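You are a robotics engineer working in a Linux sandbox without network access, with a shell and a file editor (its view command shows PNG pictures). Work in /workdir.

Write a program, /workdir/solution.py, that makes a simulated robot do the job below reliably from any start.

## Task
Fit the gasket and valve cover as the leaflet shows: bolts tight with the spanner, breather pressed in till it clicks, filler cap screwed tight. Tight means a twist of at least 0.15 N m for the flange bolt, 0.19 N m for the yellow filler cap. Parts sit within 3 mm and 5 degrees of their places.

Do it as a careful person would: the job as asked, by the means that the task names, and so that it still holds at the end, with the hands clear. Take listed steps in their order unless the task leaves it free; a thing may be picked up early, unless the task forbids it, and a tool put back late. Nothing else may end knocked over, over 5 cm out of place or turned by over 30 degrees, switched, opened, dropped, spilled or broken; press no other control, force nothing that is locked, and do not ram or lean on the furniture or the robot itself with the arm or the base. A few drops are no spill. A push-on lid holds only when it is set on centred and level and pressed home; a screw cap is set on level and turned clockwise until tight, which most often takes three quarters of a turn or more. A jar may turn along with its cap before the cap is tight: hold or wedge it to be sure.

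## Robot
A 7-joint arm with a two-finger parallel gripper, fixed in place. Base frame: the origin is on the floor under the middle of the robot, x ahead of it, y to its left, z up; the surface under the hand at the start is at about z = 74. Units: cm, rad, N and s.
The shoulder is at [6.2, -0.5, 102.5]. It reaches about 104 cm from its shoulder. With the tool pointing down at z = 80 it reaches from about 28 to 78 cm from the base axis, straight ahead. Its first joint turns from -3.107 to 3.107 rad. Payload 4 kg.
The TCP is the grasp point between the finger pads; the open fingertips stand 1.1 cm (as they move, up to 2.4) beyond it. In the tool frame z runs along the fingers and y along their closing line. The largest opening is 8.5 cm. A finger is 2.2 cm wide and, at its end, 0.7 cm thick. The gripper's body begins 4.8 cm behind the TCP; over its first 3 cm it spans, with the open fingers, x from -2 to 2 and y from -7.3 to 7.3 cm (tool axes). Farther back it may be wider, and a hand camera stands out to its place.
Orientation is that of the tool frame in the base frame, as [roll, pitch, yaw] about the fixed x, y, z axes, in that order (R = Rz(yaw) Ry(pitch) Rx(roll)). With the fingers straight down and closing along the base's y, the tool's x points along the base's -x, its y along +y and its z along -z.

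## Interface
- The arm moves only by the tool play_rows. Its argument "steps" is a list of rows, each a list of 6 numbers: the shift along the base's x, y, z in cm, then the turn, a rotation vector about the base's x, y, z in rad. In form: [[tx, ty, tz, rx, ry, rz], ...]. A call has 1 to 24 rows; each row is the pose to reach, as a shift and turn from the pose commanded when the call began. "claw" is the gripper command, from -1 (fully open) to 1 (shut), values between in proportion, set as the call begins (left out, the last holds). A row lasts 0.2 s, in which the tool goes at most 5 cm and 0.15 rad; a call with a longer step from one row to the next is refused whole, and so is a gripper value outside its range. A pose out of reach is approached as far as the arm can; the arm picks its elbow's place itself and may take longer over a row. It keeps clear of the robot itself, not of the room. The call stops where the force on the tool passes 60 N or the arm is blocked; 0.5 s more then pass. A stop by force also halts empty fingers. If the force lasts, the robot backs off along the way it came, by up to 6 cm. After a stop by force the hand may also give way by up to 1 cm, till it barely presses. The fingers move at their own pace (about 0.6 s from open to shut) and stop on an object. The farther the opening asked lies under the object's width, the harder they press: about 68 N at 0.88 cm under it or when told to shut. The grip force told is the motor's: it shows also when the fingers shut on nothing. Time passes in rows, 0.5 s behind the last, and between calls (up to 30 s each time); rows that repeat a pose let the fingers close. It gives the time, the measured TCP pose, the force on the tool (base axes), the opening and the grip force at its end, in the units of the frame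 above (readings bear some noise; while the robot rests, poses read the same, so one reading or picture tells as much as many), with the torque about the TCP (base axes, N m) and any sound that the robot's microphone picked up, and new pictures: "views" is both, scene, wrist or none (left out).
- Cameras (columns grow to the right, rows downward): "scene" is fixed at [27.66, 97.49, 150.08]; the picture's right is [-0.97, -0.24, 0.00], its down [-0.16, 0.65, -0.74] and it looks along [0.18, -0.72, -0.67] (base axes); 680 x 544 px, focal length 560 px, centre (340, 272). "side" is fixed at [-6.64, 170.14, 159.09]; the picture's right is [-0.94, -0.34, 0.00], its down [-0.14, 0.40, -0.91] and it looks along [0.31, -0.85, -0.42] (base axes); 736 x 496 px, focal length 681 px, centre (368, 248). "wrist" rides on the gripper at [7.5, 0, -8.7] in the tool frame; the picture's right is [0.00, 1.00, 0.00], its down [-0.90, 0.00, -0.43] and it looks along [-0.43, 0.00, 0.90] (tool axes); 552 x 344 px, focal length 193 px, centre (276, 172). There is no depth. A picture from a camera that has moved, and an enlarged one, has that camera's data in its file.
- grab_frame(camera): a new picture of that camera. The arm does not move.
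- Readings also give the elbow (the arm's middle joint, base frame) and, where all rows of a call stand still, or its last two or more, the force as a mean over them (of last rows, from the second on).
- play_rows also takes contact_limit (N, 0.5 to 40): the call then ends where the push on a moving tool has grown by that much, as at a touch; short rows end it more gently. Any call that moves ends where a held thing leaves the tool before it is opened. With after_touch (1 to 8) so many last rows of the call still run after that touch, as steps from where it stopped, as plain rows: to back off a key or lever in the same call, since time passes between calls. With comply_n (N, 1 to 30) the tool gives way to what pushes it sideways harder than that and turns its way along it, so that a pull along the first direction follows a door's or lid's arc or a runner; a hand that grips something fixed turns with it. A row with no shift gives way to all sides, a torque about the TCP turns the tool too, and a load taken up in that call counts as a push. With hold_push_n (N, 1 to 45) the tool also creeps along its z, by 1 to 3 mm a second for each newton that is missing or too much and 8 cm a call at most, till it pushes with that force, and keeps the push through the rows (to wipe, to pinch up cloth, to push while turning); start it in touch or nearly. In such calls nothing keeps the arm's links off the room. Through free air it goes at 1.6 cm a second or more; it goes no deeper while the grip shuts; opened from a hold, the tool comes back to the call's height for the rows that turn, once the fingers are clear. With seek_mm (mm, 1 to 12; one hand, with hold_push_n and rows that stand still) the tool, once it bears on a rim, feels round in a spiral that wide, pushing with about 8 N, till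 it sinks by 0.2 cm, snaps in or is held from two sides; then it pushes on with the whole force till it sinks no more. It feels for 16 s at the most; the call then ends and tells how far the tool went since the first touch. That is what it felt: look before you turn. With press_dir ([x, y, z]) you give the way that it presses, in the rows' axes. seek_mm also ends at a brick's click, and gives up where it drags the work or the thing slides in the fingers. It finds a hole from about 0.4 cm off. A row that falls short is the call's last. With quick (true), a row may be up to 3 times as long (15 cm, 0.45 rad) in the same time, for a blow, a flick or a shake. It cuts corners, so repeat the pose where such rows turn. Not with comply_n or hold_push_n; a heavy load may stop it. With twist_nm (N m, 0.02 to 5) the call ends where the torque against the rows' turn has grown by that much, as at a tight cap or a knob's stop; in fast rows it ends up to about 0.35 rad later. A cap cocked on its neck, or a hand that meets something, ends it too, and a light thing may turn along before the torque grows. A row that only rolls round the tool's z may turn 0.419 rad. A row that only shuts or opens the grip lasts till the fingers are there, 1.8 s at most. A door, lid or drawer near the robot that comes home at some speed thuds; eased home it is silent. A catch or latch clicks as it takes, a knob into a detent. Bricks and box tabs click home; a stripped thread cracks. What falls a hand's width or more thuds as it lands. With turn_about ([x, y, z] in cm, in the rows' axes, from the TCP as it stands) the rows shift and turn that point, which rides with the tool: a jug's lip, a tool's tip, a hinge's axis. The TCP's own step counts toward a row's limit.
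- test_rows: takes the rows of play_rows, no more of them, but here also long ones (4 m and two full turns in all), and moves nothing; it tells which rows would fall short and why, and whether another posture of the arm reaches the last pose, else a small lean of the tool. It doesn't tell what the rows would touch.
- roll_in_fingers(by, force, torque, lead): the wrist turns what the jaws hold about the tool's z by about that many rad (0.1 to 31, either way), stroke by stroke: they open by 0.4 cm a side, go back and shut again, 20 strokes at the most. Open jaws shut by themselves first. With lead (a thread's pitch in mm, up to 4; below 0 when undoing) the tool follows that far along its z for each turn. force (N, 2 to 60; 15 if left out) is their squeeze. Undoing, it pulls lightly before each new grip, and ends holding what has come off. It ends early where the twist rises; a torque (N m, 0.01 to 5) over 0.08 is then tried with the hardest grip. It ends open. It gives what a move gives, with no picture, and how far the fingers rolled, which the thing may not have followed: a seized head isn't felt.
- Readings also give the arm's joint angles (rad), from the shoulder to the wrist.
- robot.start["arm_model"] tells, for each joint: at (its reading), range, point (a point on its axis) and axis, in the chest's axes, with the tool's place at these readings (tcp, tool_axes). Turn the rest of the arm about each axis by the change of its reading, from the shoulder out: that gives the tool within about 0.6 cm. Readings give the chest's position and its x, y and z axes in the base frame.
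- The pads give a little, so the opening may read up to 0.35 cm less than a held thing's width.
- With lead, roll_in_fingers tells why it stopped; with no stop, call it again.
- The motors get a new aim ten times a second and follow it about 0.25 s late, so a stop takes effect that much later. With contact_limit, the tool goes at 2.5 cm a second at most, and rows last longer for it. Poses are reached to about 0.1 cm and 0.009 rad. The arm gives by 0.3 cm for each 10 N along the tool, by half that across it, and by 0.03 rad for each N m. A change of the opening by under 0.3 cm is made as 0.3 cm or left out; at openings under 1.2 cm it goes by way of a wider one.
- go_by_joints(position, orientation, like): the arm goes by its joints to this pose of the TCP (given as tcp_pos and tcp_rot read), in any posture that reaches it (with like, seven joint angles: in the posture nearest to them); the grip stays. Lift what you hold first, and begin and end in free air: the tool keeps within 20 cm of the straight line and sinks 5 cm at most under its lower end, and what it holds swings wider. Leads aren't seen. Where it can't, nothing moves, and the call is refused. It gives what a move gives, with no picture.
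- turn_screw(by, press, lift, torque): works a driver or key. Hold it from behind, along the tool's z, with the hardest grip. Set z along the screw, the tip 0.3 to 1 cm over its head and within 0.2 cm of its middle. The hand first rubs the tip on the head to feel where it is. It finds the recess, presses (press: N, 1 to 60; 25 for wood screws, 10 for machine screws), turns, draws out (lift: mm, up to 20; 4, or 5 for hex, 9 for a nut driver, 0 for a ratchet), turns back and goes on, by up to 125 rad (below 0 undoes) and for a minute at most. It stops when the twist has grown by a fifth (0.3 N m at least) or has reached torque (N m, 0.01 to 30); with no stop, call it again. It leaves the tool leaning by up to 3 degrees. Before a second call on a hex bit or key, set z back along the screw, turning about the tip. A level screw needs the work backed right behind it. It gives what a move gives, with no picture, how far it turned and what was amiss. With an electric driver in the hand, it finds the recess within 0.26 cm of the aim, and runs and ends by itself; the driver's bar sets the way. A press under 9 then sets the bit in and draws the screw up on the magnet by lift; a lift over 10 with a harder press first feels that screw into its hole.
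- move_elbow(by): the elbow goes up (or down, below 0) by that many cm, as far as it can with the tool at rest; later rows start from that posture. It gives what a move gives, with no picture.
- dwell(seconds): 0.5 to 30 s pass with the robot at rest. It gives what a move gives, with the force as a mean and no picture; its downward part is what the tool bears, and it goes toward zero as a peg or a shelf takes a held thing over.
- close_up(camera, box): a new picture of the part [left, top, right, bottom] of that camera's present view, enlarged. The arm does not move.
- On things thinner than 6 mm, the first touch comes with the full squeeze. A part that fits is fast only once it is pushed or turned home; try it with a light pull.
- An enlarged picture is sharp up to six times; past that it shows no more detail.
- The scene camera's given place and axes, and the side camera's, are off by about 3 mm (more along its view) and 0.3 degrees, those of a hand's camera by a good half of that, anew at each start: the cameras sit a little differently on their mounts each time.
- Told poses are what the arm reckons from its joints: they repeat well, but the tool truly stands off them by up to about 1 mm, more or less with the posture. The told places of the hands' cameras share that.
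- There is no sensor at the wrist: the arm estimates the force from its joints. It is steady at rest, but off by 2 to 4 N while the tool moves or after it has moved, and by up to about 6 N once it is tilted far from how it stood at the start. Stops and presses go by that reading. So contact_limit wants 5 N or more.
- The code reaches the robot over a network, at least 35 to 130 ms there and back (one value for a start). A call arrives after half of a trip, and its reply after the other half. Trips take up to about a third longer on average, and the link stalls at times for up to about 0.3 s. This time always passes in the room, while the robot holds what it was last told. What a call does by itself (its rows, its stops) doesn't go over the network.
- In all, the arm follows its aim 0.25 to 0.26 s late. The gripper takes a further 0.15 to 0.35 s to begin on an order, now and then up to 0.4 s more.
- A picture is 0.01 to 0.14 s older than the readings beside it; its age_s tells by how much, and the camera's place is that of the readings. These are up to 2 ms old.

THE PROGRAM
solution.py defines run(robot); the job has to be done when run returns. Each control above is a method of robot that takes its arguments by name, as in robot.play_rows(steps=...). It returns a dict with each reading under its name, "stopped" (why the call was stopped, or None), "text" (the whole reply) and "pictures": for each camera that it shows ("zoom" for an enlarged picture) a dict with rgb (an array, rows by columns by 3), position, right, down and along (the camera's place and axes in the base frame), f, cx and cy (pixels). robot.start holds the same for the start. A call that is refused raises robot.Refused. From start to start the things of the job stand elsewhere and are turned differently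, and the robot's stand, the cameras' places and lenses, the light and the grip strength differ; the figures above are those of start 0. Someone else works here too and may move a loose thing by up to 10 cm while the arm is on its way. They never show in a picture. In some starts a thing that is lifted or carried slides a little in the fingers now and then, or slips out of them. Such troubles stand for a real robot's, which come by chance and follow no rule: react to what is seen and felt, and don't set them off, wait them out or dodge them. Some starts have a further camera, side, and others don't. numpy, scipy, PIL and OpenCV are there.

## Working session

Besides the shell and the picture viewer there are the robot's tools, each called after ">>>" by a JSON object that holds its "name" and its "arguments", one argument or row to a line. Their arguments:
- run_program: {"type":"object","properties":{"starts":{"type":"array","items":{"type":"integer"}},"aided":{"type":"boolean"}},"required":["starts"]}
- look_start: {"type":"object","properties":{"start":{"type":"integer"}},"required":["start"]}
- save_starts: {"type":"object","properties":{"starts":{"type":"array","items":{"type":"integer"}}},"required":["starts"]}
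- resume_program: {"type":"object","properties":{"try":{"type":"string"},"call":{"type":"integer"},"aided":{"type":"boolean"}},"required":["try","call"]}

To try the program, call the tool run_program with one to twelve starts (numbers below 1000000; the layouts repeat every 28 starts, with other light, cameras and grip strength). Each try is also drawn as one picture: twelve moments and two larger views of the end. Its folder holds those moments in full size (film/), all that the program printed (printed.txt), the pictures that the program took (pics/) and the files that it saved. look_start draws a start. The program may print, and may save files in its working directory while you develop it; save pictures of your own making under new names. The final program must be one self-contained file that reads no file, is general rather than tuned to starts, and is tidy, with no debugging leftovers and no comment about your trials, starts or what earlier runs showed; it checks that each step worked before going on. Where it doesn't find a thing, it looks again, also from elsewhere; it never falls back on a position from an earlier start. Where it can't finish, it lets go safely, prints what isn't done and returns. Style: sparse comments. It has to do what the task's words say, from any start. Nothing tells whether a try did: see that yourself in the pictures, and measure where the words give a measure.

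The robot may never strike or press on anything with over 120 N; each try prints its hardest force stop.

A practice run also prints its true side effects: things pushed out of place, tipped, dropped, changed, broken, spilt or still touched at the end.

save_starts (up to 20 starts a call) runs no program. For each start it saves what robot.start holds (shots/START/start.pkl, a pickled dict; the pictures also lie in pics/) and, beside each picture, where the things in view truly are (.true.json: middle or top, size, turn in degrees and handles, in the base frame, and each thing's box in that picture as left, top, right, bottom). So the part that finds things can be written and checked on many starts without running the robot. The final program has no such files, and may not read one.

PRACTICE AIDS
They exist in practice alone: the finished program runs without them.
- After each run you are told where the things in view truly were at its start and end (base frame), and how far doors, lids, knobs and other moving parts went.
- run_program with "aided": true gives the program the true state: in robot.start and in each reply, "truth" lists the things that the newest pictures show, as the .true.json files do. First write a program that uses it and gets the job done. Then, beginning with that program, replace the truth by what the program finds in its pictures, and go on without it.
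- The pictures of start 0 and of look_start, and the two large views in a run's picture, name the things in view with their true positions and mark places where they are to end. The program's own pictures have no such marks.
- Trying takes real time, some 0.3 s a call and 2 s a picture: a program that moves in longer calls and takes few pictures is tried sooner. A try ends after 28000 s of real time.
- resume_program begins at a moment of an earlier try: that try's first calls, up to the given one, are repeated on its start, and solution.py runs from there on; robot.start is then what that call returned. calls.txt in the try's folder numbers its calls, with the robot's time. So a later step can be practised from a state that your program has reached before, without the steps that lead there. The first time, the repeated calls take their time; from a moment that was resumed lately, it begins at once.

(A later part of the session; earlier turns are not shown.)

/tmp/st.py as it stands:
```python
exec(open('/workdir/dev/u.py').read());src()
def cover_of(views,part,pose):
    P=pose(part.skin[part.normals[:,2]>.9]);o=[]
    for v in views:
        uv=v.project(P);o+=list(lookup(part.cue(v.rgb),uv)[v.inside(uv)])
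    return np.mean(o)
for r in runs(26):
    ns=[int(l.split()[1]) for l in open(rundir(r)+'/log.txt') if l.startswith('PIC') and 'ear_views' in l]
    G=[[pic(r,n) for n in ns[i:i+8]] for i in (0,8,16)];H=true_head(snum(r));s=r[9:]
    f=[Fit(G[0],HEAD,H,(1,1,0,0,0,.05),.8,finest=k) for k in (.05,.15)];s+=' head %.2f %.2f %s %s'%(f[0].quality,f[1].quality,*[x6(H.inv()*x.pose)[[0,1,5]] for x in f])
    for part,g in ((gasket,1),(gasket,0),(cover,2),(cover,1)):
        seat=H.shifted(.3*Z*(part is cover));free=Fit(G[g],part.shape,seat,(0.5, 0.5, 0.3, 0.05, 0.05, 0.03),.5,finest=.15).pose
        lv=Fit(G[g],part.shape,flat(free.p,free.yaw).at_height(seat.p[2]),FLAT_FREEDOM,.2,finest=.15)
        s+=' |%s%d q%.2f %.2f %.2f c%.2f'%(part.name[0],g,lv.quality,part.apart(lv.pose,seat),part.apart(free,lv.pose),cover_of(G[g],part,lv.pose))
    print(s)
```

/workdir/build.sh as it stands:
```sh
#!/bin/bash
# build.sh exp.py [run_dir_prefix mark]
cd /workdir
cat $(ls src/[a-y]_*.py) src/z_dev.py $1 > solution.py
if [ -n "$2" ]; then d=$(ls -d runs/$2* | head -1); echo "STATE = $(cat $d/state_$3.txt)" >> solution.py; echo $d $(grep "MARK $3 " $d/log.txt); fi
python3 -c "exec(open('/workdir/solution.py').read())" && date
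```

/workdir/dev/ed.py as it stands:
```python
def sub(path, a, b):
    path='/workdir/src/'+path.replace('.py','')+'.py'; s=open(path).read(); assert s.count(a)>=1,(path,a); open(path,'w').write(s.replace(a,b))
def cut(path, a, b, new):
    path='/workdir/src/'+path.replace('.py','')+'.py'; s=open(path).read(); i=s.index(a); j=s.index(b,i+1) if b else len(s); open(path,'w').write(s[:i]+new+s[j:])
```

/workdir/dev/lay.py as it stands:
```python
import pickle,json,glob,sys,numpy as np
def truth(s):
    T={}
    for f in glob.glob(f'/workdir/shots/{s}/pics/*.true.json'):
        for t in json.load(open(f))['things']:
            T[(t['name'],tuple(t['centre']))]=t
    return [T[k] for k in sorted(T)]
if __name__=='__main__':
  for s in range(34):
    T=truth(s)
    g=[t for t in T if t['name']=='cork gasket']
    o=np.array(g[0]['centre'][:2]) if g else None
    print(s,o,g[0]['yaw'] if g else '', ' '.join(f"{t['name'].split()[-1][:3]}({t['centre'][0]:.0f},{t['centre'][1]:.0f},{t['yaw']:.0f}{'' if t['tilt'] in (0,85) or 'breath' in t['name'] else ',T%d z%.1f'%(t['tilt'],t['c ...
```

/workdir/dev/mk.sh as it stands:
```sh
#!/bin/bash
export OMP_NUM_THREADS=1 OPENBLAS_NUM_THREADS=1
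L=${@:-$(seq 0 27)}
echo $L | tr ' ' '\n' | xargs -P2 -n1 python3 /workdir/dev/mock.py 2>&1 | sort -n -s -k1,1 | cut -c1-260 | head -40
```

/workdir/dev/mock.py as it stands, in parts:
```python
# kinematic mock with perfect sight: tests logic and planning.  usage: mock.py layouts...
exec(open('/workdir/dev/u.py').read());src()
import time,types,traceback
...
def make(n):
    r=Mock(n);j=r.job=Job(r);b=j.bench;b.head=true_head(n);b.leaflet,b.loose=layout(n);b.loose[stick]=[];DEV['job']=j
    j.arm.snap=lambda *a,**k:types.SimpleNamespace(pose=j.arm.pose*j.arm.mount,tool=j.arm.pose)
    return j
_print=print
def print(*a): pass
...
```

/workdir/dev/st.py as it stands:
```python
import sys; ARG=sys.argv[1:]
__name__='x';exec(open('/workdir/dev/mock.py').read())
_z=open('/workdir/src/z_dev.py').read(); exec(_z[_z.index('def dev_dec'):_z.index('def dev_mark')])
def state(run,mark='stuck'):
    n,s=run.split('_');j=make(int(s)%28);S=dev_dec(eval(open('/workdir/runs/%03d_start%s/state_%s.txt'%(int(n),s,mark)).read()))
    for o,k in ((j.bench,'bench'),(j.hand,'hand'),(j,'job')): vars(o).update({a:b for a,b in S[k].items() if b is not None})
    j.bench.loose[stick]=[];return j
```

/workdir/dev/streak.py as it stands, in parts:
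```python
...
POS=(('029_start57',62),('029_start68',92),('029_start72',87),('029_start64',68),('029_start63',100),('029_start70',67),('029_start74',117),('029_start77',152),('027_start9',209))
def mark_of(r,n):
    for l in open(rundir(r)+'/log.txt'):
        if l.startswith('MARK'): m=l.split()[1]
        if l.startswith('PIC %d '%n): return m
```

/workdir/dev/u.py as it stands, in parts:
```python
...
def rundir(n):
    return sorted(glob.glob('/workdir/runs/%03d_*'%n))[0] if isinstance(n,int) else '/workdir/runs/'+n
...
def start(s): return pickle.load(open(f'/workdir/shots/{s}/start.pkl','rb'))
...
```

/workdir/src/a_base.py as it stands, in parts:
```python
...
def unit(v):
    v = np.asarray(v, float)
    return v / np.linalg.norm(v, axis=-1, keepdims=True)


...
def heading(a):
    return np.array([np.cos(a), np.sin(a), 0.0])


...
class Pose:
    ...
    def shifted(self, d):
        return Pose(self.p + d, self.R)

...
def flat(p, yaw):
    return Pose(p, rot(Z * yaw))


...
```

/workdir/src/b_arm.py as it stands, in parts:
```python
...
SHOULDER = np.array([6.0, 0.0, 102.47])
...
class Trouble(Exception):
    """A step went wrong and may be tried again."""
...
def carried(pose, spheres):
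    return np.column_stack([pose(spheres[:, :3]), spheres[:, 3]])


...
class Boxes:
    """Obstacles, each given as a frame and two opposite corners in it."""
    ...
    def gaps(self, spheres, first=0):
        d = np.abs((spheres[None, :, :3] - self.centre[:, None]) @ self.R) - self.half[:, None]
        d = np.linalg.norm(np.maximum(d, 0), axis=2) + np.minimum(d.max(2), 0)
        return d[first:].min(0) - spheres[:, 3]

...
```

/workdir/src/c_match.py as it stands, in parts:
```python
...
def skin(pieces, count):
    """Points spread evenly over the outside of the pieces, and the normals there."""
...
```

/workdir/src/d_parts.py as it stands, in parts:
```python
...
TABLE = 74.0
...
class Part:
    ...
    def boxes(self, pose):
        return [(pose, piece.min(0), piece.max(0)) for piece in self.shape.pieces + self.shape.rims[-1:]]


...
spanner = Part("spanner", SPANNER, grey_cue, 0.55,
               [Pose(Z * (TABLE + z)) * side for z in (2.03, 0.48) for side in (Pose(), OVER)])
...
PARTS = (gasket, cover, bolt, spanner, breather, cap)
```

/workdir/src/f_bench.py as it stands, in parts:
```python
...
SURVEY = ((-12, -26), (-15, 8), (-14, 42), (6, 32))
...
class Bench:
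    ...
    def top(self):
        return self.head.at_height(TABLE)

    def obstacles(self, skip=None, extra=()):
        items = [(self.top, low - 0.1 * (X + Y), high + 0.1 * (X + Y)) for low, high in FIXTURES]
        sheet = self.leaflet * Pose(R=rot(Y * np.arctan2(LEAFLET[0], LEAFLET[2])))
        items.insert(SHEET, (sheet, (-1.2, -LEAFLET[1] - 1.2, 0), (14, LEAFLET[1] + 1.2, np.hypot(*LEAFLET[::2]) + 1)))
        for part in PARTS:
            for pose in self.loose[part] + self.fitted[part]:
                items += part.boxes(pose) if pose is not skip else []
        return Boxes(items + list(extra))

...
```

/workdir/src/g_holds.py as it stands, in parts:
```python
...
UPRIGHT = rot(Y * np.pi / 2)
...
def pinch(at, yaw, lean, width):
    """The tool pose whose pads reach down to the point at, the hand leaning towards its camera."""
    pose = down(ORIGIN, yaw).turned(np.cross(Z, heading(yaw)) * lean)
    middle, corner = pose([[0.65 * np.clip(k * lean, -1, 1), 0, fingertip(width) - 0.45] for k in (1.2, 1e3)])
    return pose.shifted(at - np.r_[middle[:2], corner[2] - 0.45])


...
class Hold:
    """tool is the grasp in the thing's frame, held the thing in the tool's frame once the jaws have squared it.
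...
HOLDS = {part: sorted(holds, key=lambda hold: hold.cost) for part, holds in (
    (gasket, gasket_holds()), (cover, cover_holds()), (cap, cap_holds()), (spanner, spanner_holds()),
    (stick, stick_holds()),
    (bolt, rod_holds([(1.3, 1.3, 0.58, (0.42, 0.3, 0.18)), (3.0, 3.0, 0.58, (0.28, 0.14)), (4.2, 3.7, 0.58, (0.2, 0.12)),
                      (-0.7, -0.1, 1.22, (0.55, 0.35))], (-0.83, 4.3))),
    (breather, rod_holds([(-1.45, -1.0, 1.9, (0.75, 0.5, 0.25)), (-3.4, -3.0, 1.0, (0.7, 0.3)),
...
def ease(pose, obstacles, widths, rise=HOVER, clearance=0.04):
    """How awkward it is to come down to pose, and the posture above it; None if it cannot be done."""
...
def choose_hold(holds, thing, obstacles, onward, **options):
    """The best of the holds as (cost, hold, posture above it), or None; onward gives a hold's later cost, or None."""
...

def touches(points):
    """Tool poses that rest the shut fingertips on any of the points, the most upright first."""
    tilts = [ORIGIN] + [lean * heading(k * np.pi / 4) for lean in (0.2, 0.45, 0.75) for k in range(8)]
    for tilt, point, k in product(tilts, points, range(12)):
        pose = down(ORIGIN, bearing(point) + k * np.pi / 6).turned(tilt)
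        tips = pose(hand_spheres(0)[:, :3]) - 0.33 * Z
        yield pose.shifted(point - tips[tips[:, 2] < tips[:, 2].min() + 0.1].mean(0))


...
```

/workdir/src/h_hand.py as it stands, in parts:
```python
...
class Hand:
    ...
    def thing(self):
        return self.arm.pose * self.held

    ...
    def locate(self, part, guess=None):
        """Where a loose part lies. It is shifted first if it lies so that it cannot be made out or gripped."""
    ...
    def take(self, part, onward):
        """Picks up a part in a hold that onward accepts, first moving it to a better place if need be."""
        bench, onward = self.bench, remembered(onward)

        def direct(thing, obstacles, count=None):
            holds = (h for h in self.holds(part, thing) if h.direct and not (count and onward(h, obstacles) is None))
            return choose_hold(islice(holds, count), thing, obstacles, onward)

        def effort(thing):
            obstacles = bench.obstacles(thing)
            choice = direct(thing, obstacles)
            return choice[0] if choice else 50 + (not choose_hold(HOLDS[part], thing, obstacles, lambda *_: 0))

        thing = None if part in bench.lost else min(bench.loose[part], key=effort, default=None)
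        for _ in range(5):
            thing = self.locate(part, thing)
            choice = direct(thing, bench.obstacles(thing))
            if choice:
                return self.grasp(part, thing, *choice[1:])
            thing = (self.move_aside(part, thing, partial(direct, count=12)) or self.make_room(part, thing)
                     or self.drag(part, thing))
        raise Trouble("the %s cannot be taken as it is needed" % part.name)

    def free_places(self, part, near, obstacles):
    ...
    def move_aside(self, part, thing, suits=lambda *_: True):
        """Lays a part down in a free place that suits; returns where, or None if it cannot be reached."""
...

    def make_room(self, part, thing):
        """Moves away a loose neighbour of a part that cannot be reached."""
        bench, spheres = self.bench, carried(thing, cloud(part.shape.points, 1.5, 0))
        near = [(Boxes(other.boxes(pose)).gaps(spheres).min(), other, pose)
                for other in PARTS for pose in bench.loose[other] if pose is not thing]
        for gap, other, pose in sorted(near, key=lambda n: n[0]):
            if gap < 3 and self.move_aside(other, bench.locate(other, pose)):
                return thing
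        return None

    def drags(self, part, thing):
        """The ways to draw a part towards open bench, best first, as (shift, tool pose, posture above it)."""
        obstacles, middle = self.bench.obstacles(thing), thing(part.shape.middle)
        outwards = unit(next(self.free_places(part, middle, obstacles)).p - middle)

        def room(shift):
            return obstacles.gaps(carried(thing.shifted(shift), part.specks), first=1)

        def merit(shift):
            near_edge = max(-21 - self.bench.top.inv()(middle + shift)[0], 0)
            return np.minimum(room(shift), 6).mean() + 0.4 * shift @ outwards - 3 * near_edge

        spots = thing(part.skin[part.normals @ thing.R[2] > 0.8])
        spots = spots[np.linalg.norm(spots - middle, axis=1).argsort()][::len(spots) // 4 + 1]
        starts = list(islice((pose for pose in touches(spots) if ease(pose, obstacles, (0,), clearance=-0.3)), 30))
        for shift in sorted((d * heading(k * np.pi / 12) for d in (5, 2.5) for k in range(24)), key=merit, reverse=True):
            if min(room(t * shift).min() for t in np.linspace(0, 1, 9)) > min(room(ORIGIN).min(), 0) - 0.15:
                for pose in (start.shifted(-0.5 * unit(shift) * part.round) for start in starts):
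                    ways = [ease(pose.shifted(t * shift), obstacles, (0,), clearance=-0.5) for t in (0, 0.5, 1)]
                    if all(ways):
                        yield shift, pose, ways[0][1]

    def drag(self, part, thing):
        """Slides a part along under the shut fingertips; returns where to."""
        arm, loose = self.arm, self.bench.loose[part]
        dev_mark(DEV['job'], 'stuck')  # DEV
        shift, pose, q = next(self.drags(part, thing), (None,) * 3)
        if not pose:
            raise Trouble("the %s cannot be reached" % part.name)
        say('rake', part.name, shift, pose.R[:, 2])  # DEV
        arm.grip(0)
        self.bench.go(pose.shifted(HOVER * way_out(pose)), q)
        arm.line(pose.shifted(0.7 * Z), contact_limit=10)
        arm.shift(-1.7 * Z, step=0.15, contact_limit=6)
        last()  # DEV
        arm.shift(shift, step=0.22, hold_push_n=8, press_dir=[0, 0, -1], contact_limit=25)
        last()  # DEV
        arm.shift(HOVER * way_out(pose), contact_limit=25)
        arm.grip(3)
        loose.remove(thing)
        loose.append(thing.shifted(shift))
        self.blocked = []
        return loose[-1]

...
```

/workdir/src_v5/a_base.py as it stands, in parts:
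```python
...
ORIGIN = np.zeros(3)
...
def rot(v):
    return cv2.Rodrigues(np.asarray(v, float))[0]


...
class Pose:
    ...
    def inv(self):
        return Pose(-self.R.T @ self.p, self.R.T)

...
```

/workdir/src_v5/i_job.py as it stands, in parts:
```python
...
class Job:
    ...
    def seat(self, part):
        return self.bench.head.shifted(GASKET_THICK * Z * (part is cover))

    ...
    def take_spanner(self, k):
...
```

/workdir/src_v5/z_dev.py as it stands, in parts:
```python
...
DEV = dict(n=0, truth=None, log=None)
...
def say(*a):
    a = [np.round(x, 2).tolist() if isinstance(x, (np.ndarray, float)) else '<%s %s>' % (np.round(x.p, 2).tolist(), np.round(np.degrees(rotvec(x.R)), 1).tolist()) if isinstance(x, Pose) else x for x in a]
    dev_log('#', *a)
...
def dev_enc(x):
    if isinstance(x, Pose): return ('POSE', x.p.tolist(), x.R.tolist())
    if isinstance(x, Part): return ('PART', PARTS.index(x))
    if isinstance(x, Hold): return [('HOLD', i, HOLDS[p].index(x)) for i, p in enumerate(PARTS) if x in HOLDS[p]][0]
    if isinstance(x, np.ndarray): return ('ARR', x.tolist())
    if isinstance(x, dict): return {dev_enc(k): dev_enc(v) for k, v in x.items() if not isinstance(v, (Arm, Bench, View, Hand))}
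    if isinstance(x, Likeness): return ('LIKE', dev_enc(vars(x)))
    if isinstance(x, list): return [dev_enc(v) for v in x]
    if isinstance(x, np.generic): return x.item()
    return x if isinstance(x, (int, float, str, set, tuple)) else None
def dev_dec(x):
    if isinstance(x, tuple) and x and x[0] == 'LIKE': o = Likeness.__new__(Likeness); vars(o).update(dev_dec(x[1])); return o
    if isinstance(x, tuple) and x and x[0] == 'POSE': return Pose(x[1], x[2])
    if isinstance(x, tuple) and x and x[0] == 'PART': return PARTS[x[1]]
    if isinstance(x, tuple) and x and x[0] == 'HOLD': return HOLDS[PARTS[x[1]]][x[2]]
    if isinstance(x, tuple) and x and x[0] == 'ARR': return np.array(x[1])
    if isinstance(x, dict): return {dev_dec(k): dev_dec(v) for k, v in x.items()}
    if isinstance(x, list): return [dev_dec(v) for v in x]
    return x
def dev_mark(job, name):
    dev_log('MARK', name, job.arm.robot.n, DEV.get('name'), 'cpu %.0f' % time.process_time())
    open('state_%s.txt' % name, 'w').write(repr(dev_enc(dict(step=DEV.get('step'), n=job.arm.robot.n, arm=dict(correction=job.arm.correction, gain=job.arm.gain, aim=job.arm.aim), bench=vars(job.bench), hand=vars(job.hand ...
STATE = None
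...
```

View /workdir/dev/v.png

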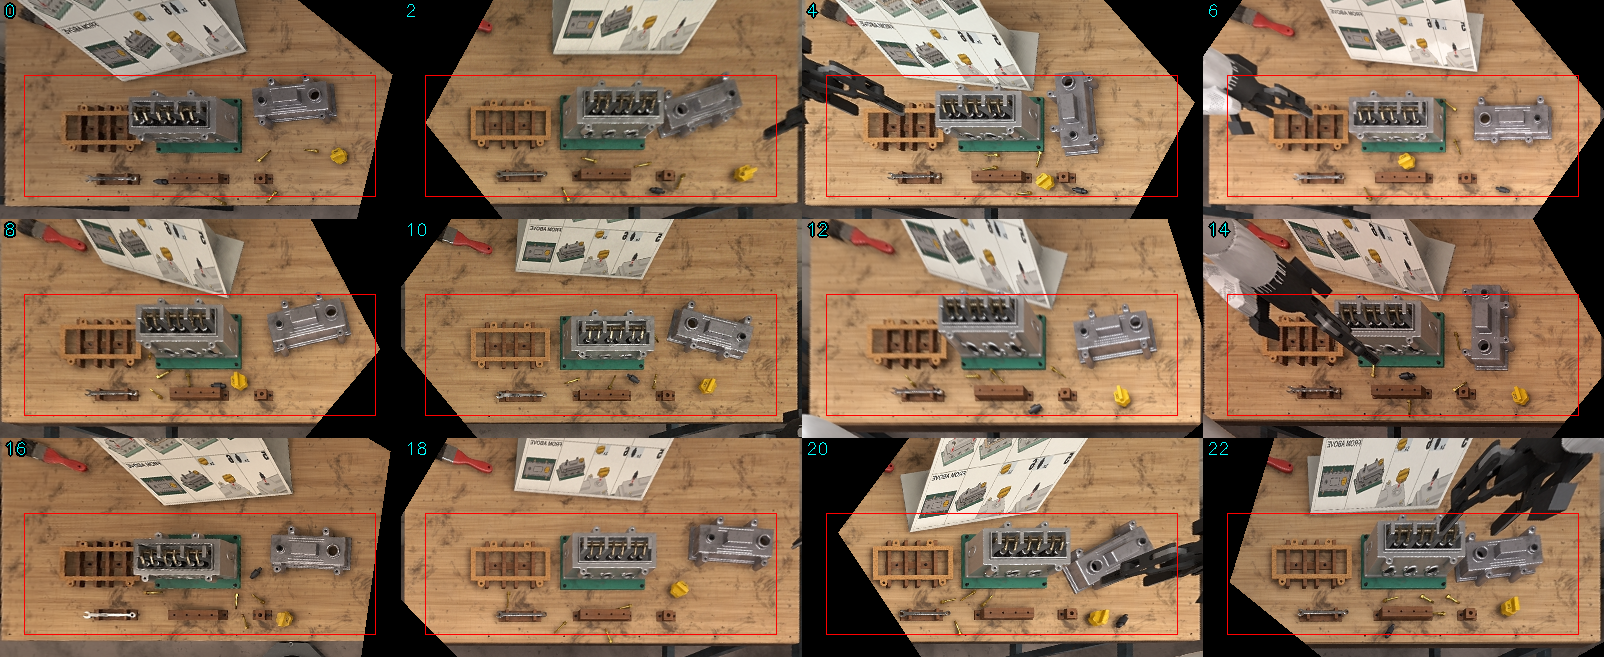

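```bash
cd /workdir && for s in 66 79; do grep -m8 "# aside spanner\|# rake spanner" runs/029_start$s/log.txt | grep -v True | head -4| cut -c1-120; done
cat > dev/mcs.py <<'E'
# random flat spanner poses -> can take_spanner cope?
exec(open('/workdir/dev/st.py').read())
rng=np.random.default_rng(int(ARG[0]));t0=time.time();res=[]
while time.time()-t0<float(ARG[1]):
    n=int(rng.integers(28));j=make(n);b=j.bench;OUT=[]
    b.loose.update({p:[] for p in (gasket,cover,bolt,spanner)});b.fitted[cover]=[j.seat(cover)];b.fitted[bolt]=[Pose(m,UPRIGHT) for m in j.mouths];ob=b.obstacles()
    while 1:
        t=b.top*flat([rng.uniform(-22,15),rng.uniform(-30,22),-TABLE],rng.uniform(0,7))*spanner.rests[2+int(rng.integers(2))].shifted(7.3*X)
        if ob.gaps(carried(t.shifted(-.2*Z),spanner.specks),first=1).min()>0: break
    b.loose[spanner]=[t];r=b.top.inv()*t;t1=time.time()
    try: j.hand.take(spanner,lambda h,o:0);ok=1
    except Trouble as e: ok=0;OUT.append(str(e))
    res.append(ok)
    if not ok or any('rake' in o for o in OUT): _print(n,ok,r(-7.3*X)[:2].round(),round(np.degrees(r.yaw)),round(np.linalg.norm((t(-7.3*X)-SHOULDER)[:2])),[o.replace('spanner ','')[:40] for o in OUT if 'rake' not in o][-3:],round(time.time()-t1),flush=True)
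_print(len(res),np.mean(res))
E
export OMP_NUM_THREADS=1 OPENBLAS_NUM_THREADS=1; (python3 dev/mcs.py 0 150 & python3 dev/mcs.py 1 150; wait) 2>&1 | cut -c1-200
```

```text
# aside spanner 4 False [10.47, 9.46, 0.48]
# rake spanner [4.33, -2.5, 0.0] [0.43, -0.0, -0.9]
# aside spanner 4 False [12.51, 6.91, 0.48]
# rake spanner [1.29, -4.83, 0.0] [0.43, -0.0, -0.9]
# aside spanner 4 False [12.53, 2.71, 0.48]
# rake spanner [2.5, -4.33, 0.0] [0.31, -0.31, -0.9]
# aside spanner 4 False [14.65, -1.56, 0.48]
# rake spanner [-0.0, -5.0, 0.0] [0.14, -0.14, -0.98]
8 1 [15. 21.] -85 77 ['aside 4 False [15.53 13.73  0.48]', 'aside 4 True [13.03 13.73  0.48]'] 3
1 1 [ 1. 18.] 177 69 ['aside filler cap 24 True [-5.47 21.74  0', 'aside 4 False [-6.01 18.64  0.48]', 'aside 4 True [-10.84  19.94   0.48]'] 4
10 1 [  7. -16.] 6 68 ['aside 4 False [ 14.07 -14.78   0.48]', 'aside 4 False [  9.74 -17.28   0.48]', 'aside 4 True [  4.74 -17.28   0.48]'] 3
18 1 [-12.   7.] 87 49 ['aside 4 False [-11.3   14.28   0.48]', 'aside 4 True [-12.59   9.45   0.48]'] 2
24 1 [-7. 17.] -135 63 ['aside breather 24 True [-16.45  14.13   ', 'aside 4 False [-12.51  12.16   0.48]', 'aside 4 True [-17.34  10.86   0.48]'] 4
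5 1 [-7. 15.] -171 64 ['aside breather 24 True [-19.34  15.11   ', 'aside 4 False [-14.58  14.23   0.48]', 'aside 4 True [-19.41  12.93   0.48]'] 3
9 0 [ 10. -27.] -87 77 ['aside 4 False [ 13.08 -46.71   0.48]', 'aside 4 False [ 13.08 -41.71   0.48]', 'the cannot be taken as it is needed'] 13
16 0 [-10.  11.] 90 44 ['aside 4 False [-12.62   4.39   0.48]', 'aside 4 True [-12.62  -0.61   0.48]', 'the cannot be taken as it is needed'] 6
0 1 [12. 15.] 89 74 ['aside 4 False [12.12 21.81  0.48]', 'aside 4 True [14.62 17.48  0.48]'] 4
4 1 [ 11. -26.] -81 69 ['aside 4 False [ 12.42 -32.73   0.48]', 'aside 4 True [ 12.42 -37.73   0.48]'] 2
7 1 [ 7. 18.] -10 76 ['aside 4 False [13.98 17.11  0.48]', 'aside 4 True [ 9.65 19.61  0.48]'] 3
18 0 [ 11. -27.] 80 86 ['aside 4 False [ 12.91 -31.91   0.48]', 'aside 4 False [ 13.56 -29.49   0.48]', 'the cannot be taken as it is needed'] 14
21 0 [11.  7.] -89 72 ['aside 4 False [12.75 -7.29  0.48]', 'aside 4 False [12.1  -9.7   0.48]', 'the cannot be reached'] 15
18 1 [12.  9.] 110 71 ['aside breather 24 True [ 2.5  16.31  0.9', 'aside 4 False [ 9.39 15.95  0.48]', 'aside 4 True [11.89 11.62  0.48]'] 6
1 1 [-21.   5.] 88 43 ['aside 4 False [-20.76  11.93   0.48]', 'aside 4 False [-20.76   6.93   0.48]', 'aside 4 True [-20.76   1.93   0.48]'] 4
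3 0 [ 9. 17.] 109 81 ['aside 4 False [ 9.88 19.89  0.48]', 'aside 4 False [ 9.88 22.39  0.48]', 'the cannot be taken as it is needed'] 18
14 1 [  6. -17.] 10 65 ['aside 4 False [ 13.47 -16.11   0.48]', 'aside 4 False [  8.64 -17.41   0.48]', 'aside 4 True [  3.64 -17.41   0.48]'] 3
19 1 [  9. -16.] 18 76 ['aside 4 False [ 16.23 -13.96   0.48]', 'aside 4 True [ 11.9  -16.46   0.48]'] 4
7 1 [-7. 15.] -177 61 ['aside 4 False [-14.63  14.21   0.48]', 'aside 4 True [-13.34  19.04   0.48]'] 2
19 0 [ 10. -16.] -93 77 ['aside 4 False [ 12.43 -37.81   0.48]', 'aside 4 False [ 12.43 -42.81   0.48]', 'the cannot be taken as it is needed'] 10
9 0 [ 12. -29.] -118 79 ['aside 4 False [  5.64 -50.09   0.48]', 'aside 4 False [  1.31 -52.59   0.48]', 'the cannot be taken as it is needed'] 10
24 1 [15. 20.] -92 83 ['aside 4 False [14.68 12.29  0.48]', 'aside 4 False [10.35 14.79  0.48]', 'aside 4 True [ 5.52 16.09  0.48]'] 7
22 1 [  5. -16.] -163 72 ['aside 4 False [ -2.05 -18.62   0.48]', 'aside 4 True [ -6.38 -21.12   0.48]'] 3
22 0 [ 10. -14.] 83 76 ['aside 4 False [ 11.84 -21.18   0.48]', 'aside 4 False [ 10.54 -26.01   0.48]', 'the cannot be taken as it is needed'] 11
22 0 [ 11. -13.] -94 77 ['aside 4 False [ 10.14 -34.9    0.48]', 'aside 4 False [ 10.14 -39.9    0.48]', 'the cannot be taken as it is needed'] 11
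15 0 [13. 18.] -36 84 ['aside 4 False [17.75 12.87  0.48]', 'aside 4 False [16.5  15.04  0.48]', 'the cannot be taken as it is needed'] 14
23 0 [ 15. -25.] 66 77 ['aside 4 False [ 13.76 -32.71   0.48]', 'aside 4 False [ 12.47 -37.54   0.48]', 'the cannot be taken as it is needed'] 10
2 1 [12. 11.] 80 75 ['aside 4 False [13.69 18.25  0.48]', 'aside 4 True [16.19 13.92  0.48]'] 3
0 1 [-1. 17.] 11 63 ['aside 4 False [ 6.11 18.18  0.48]', 'aside 4 True [ 2.57 21.72  0.48]'] 2
10 0 [12.  6.] -90 76 ['aside 4 False [12.07 -1.57  0.48]', 'the cannot be reached'] 3
0 1 [ 3. 17.] -11 68 ['aside 4 False [10.6  15.8   0.48]', 'aside 4 True [ 7.07 19.34  0.48]'] 3
85 0.9294117647058824
62 0.9032258064516129
```

```bash
cd /workdir && python3 - <<'E'
exec(open('dev/ed.py').read())
sub('f_bench','def obstacles(self, skip=None, extra=()):','def obstacles(self, *skip, extra=()):')
sub('f_bench','if pose is not skip else []','if pose not in skip else []')
sub('g_holds','''def touches(points):''','''def within_grasp(part, thing, obstacles):
    return any(ease(thing * hold.tool, obstacles, (hold.width, hold.gape)) for hold in HOLDS[part])


def touches(points):''')
sub('h_hand','50 + (not choose_hold(HOLDS[part], thing, obstacles, lambda *_: 0))','51 - within_grasp(part, thing, obstacles)')
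sub('h_hand','''            thing = (self.move_aside(part, thing, partial(direct, count=12)) or self.make_room(part, thing)
                     or self.drag(part, thing))
''','''            thing = self.move_aside(part, thing, partial(direct, count=12)) or self.free(part, thing)
''')
cut('h_hand','    def make_room(','''        say('rake\'''','''    def free(self, part, thing):
        """Draws a part that cannot be gripped into the open, or moves a neighbour away; returns where it then lies."""
        bench, spheres = self.bench, carried(thing, part.specks)
        dev_mark(DEV['job'], 'stuck')  # DEV
        near = [(other, pose) for other in PARTS for pose in bench.loose[other]
                if pose is not thing and Boxes(other.boxes(pose)).gaps(spheres).min() < 3]
        drags = list(self.drags(part, thing))
        enough = (drag for drag in sorted(drags, key=lambda drag: round(abs(np.linalg.norm(drag[0]) - 7)))
                  if within_grasp(part, thing.shifted(drag[0]), bench.obstacles(thing)))
        for drag in islice(enough, 1):
            return self.drag(part, thing, *drag)
        if any(self.move_aside(other, bench.locate(other, pose)) for other, pose in near):
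            return thing
        if not drags:
            raise Trouble("the %s cannot be reached" % part.name)
        return self.drag(part, thing, *drags[0])

    def drags(self, part, thing):
        """The ways to draw a part towards open bench, best first, as (shift, tool pose, posture above it)."""
        obstacles, middle = self.bench.obstacles(thing), thing(part.shape.middle)
        outwards = unit(next(self.free_places(part, middle, obstacles)).p - middle)

        def room(shift):
            return obstacles.gaps(carried(thing.shifted(shift), part.specks), first=1)

        def merit(shift):
            far = max(np.linalg.norm((middle + shift - SHOULDER)[:2]) - 64, 0)
            return np.minimum(room(shift), 6).mean() + 0.3 * shift @ outwards - far

        def clear(shift):
            edge = [self.bench.top.inv()(p)[0] for p in (middle, middle + shift)]
            least = min(room(t * shift).min() for t in np.linspace(0, 1, 16))
            return edge[1] > min(edge[0], -21) and least > min(room(ORIGIN).min(), 0) - 0.15

        spots = thing(part.skin[part.normals @ thing.R[2] > 0.8])
        spots = spots[np.linalg.norm(spots - middle, axis=1).argsort()][::len(spots) // 4 + 1]
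        starts = [pose for pose in touches(spots) if ease(pose, obstacles, (0,), clearance=-0.3)]
        starts = starts[:15] + starts[15::len(starts) // 25 + 1]
        shifts = (d * heading(k * np.pi / 12) for d in (2.5, 5, 10, 15) if d < part.size + 2 for k in range(24))
        for shift in sorted(filter(clear, shifts), key=merit, reverse=True):
            for pose in (start.shifted(-0.5 * unit(shift) * part.round) for start in starts):
                if all(ease(pose.shifted(t * shift), obstacles, (0,), clearance=-0.5) for t in (1, 0.67, 0.33, 0)):
                    yield shift, pose, ease(pose, obstacles, (0,), clearance=-0.5)[1]
                    break

    def drag(self, part, thing, shift, pose, q):
        """Slides a part along under the shut fingertips; returns where to."""
        arm, loose = self.arm, self.bench.loose[part]
''')
sub('h_hand','self.drag(stick, thing))','self.free(stick, thing))')
sub('h_hand','bench.locate(part, self.drag(part, thing))','bench.locate(part, self.free(part, thing))')
sub('i_job','hand.drag(spanner, thing)','hand.free(spanner, thing)')
cut('g_holds','        for x, yaw, lean, depth, gape in product((-7.4','\n\ndef stick_holds','''        for x, yaw, lean, roll, depth, gape in product((-7.4, -5.2, -9.8, -2.8, -12.4), (0, np.pi), (0, -0.3, 0.3, -0.6, 0.6),
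                                                       (0, 0.1, -0.1), (0.7, 0.41, 0.24), (2.6, 1.7)):
            square = pinch([x, 0, -depth], yaw, lean, 0.8)
            cost = 5 + 0.3 * abs(x + 7) + 2 * abs(lean) + 20 * abs(roll) - 3 * depth - gape
            yield Hold(side * Pose(R=rot(X * roll)) * square, 1.0 + 0.03 * x, gape, cost, side * square, direct=False)
''')
E
export OMP_NUM_THREADS=1 OPENBLAS_NUM_THREADS=1; sed -i "s/if not ok or any('rake' in o for o in OUT)/if not ok or sum('rake' in o for o in OUT)>1/" dev/mcs.py; (python3 dev/mcs.py 0 250 & python3 dev/mcs.py 1 250; wait) 2>&1 | cut -c1-200
```

```text
18 1 [ 11. -27.] 80 86 ['aside 4 False [ 12.44 -20.31   0.48]', 'aside 4 False [ 12.44 -10.31   0.48]', 'aside 4 True [ 11.19 -12.48   0.48]'] 127
3 0 [ 9. 17.] 109 81 ['aside 4 False [ 5.87 20.36  0.48]', 'aside 4 False [ 3.45 19.72  0.48]', 'the cannot be taken as it is needed'] 160
10 0 [12.  6.] -90 76 ['aside 4 False [12.07 -1.57  0.48]', 'the cannot be reached'] 7
87 0.9885057471264368
37 0.972972972972973
```

```bash
cd /workdir && cat > exp/stick.py <<'E'
_steps = dev_steps
def dev_steps(job, steps):
    STATE['step'] = 0
    def step():
        DEV['k'] = DEV.get('k', 0) + 1
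        if DEV['k'] < 4: job.take_spanner(0)
    return _steps(job, [('take spanner', step)])
SURVEY_AGAIN = (); SURVEY = SURVEY[:1]
E
python3 - <<'E'
exec(open('/workdir/dev/u.py').read());s=open('/workdir/dev/streak.py').read();exec(s[s.index('POS='):])
for r,n in POS:
    m=mark_of(r,n);print(r,n,[l.strip()[:20] for l in open(rundir(r)+'/log.txt') if l.startswith('MARK %s '%m)])
E
./build.sh exp/stick.py 029_start70 4r; grep -n -B1 -A1 "^MARK 4r " runs/029_start70/log.txt | cut -c1-100
```

```text
029_start57 62 ['MARK 4r 141 drill sp']
029_start68 92 ['MARK 7r 252 drill sp']
029_start72 87 ['MARK 7r 231 drill sp']
029_start64 68 ['MARK 5r 158 drill sp']
029_start63 100 ['MARK 7r 296 drill sp']
029_start70 67 ['MARK 5r 174 drill sp']
029_start74 117 ['MARK 6r 330 drill sp']
029_start77 152 ['MARK 10r 488 drill s']
027_start9 209 ['MARK 12r 1068 put th']
runs/029_start70 MARK 4r 133 drill spanner (spanner) cpu 36
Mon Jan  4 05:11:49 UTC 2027
175-133 274.1 play {'contact_limit': 25} [47.21, -40.22, 99.27] [3.141, 0.038, -0.009] F [-0.4, -2.1
176:MARK 4r 133 drill spanner (spanner) cpu 36
177-134 277.1 go_b {} [40.72, -35.81, 118.81] [3.141, -0.138, -0.799] F [-0.5, -1.3, -2.1] T [0.12, 
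```

```bash
cd /workdir && sed -i "s/('PART', PARTS.index(x))/('PART', (PARTS + (stick,)).index(x))/; s/return PARTS\[x\[1\]\]/return (PARTS + (stick,))[x[1]]/" src/z_dev.py && ./build.sh exp/stick.py 029_start70 5r
```

```text
runs/029_start70 MARK 5r 174 drill spanner (spanner) cpu 42
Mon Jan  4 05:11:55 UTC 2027
```

>>> {"name": "resume_program", "arguments": {
  "try": "029_start70",
  "call": 174,
  "aided": true
}}

```text
start 70: the program ran to its end; ended at 508 s after 67 calls; force stops 0; side effects: vc spanner is still touched; picture: runs/030_start70/film.png
truly, at the start (base frame, cm): cork gasket middle [28.6, -57.6, 75.5], turned -135.0 degrees; small valve cover middle [74.0, -18.3, 76.7], turned -45.0 degrees; flange bolt middle [63.6, -23.4, 74.5], turned 61.0 degrees; flange bolt middle [37.9, -35.8, 74.9], turned 142.0 degrees; flange bolt middle [53.9, -12.2, 74.7], turned -1.0 degrees; flange bolt middle [36.8, -18.9, 74.5], turned -154.0 degrees; breather valve middle [43.9, -26.4, 74.9], turned -144.0 degrees; yellow filler cap middle [65.4, 4.6, 75.7], turned -63.0 degrees
truly, at the end (base frame, cm): cork gasket middle [50.9, -36.7, 82.0], turned -135.0 degrees; small valve cover middle [50.9, -36.8, 84.8], turned -135.0 degrees; flange bolt middle [63.6, -23.4, 74.5], turned 61.0 degrees; flange bolt middle [37.9, -35.8, 74.9], turned 142.0 degrees; flange bolt middle [53.9, -12.2, 74.7], turned -1.0 degrees; flange bolt middle [36.8, -18.9, 74.5], turned -154.0 degrees; breather valve middle [43.9, -26.4, 74.9], turned -144.0 degrees; yellow filler cap middle [65.4, 4.6, 75.7], turned -63.0 degrees; combination spanner middle [19.5, -43.5, 79.8], turned -135.0 degrees
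DONE 0 the spanner does not lie flat
```

```bash
cd /workdir; grep "^#" runs/030_start70/log.txt | cut -c1-130 | head -24; ./build.sh exp/stick.py 029_start64 5r
```

```text
# search spanner 3 0.07 <[25.96, -24.55, 74.29] [0.2, -0.4, 43.2]> spa(152,-116,66;93)
# stick 0.62 <[36.52, -41.19, 81.93] [-0.1, -58.6, -0.2]> spa(-6,1,-11;93)
# stick2 0.56 <[36.95, -41.22, 81.96] [-0.9, -54.8, -1.7]> spa(-11,1,-12;93)
# aside spanner 24 True [-6.85, -13.06, 7.96]
# grasp spanner 7 1.31 3.8 <[-3.0, 0.0, 1.28] [0.0, 180.0, 0.0]>
# TROUBLE take spanner the spanner does not lie flat
# search spanner 3 0.36 <[9.07, -64.02, 74.14] [0.6, 0.9, -64.9]> spa(0,2,0;0)
# measure spanner 1 0.97 0.0 spa(0,0,-2;0)
# measure spanner 2 0.79 0.0 spa(0,1,-2;0)
# rest 0.03 False spa(0,1,-2;0)
# aside spanner 4 True [-10.56, -48.85, 0.48]
# grasp spanner 34 1.29 2.6 <[-7.4, 0.0, 1.98] [180.0, 0.0, 0.0]>
# hover <[-0.04, 0.06, 0.0] [0.0, 0.0, 0.1]> 0.98
# sight 0.94
# follow <[0.01, 0.04, 0.09] [0.1, -0.7, 0.2]> spa(0,1,2;0)
# measure spanner 1 0.99 0.0 spa(-1,1,-2;0)
# measure spanner 2 0.93 0.0 spa(-1,1,-2;0)
# rest 0.06 False spa(-1,1,-2;0)
# grasp spanner 0 0.0 2.6 <[-5.2, 0.0, 1.68] [180.0, 0.0, 0.0]>
# hover <[-0.06, -0.04, 0.0] [0.0, 0.0, 0.0]> 0.98
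# END DONE
runs/029_start64 MARK 5r 158 drill spanner (spanner) cpu 46
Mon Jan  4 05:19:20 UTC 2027
```

>>> {"name": "resume_program", "arguments": {
  "try": "029_start64",
  "call": 158,
  "aided": true
}}

```text
start 64: the program ran to its end; ended at 467 s after 65 calls; force stops 0; side effects: vc spanner is still touched; picture: runs/031_start64/film.png
truly, at the start (base frame, cm): cork gasket middle [61.0, -20.5, 75.5], turned -90.0 degrees; small valve cover middle [66.9, 46.0, 76.7], turned -103.0 degrees; flange bolt middle [45.0, -3.9, 74.5], turned -117.0 degrees; flange bolt middle [58.7, -5.6, 74.5], turned 132.0 degrees; flange bolt middle [51.5, -1.0, 74.5], turned 143.0 degrees; flange bolt middle [48.7, 6.8, 74.5], turned 111.0 degrees; breather valve middle [47.3, 16.7, 74.9], turned 90.0 degrees; yellow filler cap middle [48.3, 23.9, 75.7], turned -4.0 degrees; combination spanner middle [44.5, -17.0, 75.8], turned -90.0 degrees
truly, at the end (base frame, cm): cork gasket middle [62.0, 10.0, 82.0], turned -90.0 degrees; small valve cover middle [62.0, 9.9, 84.8], turned -90.0 degrees; flange bolt middle [45.0, -3.9, 74.5], turned -116.0 degrees; flange bolt middle [58.7, -5.6, 74.5], turned 132.0 degrees; flange bolt middle [51.5, -1.0, 74.5], turned 143.0 degrees; flange bolt middle [48.7, 6.8, 74.5], turned 111.0 degrees; breather valve middle [47.3, 16.7, 74.9], turned 90.0 degrees; yellow filler cap middle [48.3, 23.9, 75.7], turned -4.0 degrees; combination spanner middle [44.5, -17.0, 79.8], turned -90.0 degrees
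DONE 0 the spanner does not lie flat
```

```bash
cd /workdir && dev/mk.sh 0 3 9 18 | cut -c1-150 && ./build.sh exp/none.py
```

```text
0 ok calls 343 sim 542 cpu 17 
3 ok calls 455 sim 663 cpu 47 aside cover 24 True [ 1.61 28.12  0.  ] | slow lay the cover 15 | aside bolt 24 True [-10.61   3.07   0.66] | slow tight
9 ok calls 495 sim 660 cpu 33 aside bolt 24 True [-18.77  23.31   0.66] | aside bolt 24 True [-10.49  12.12   0.66] | slow tighten bolt 1 13
18 ok calls 388 sim 620 cpu 32 aside bolt 24 True [-14.35   8.43   0.66] | aside breather 24 True [ 2.5  16.31  0.93]
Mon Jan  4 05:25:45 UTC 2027
```

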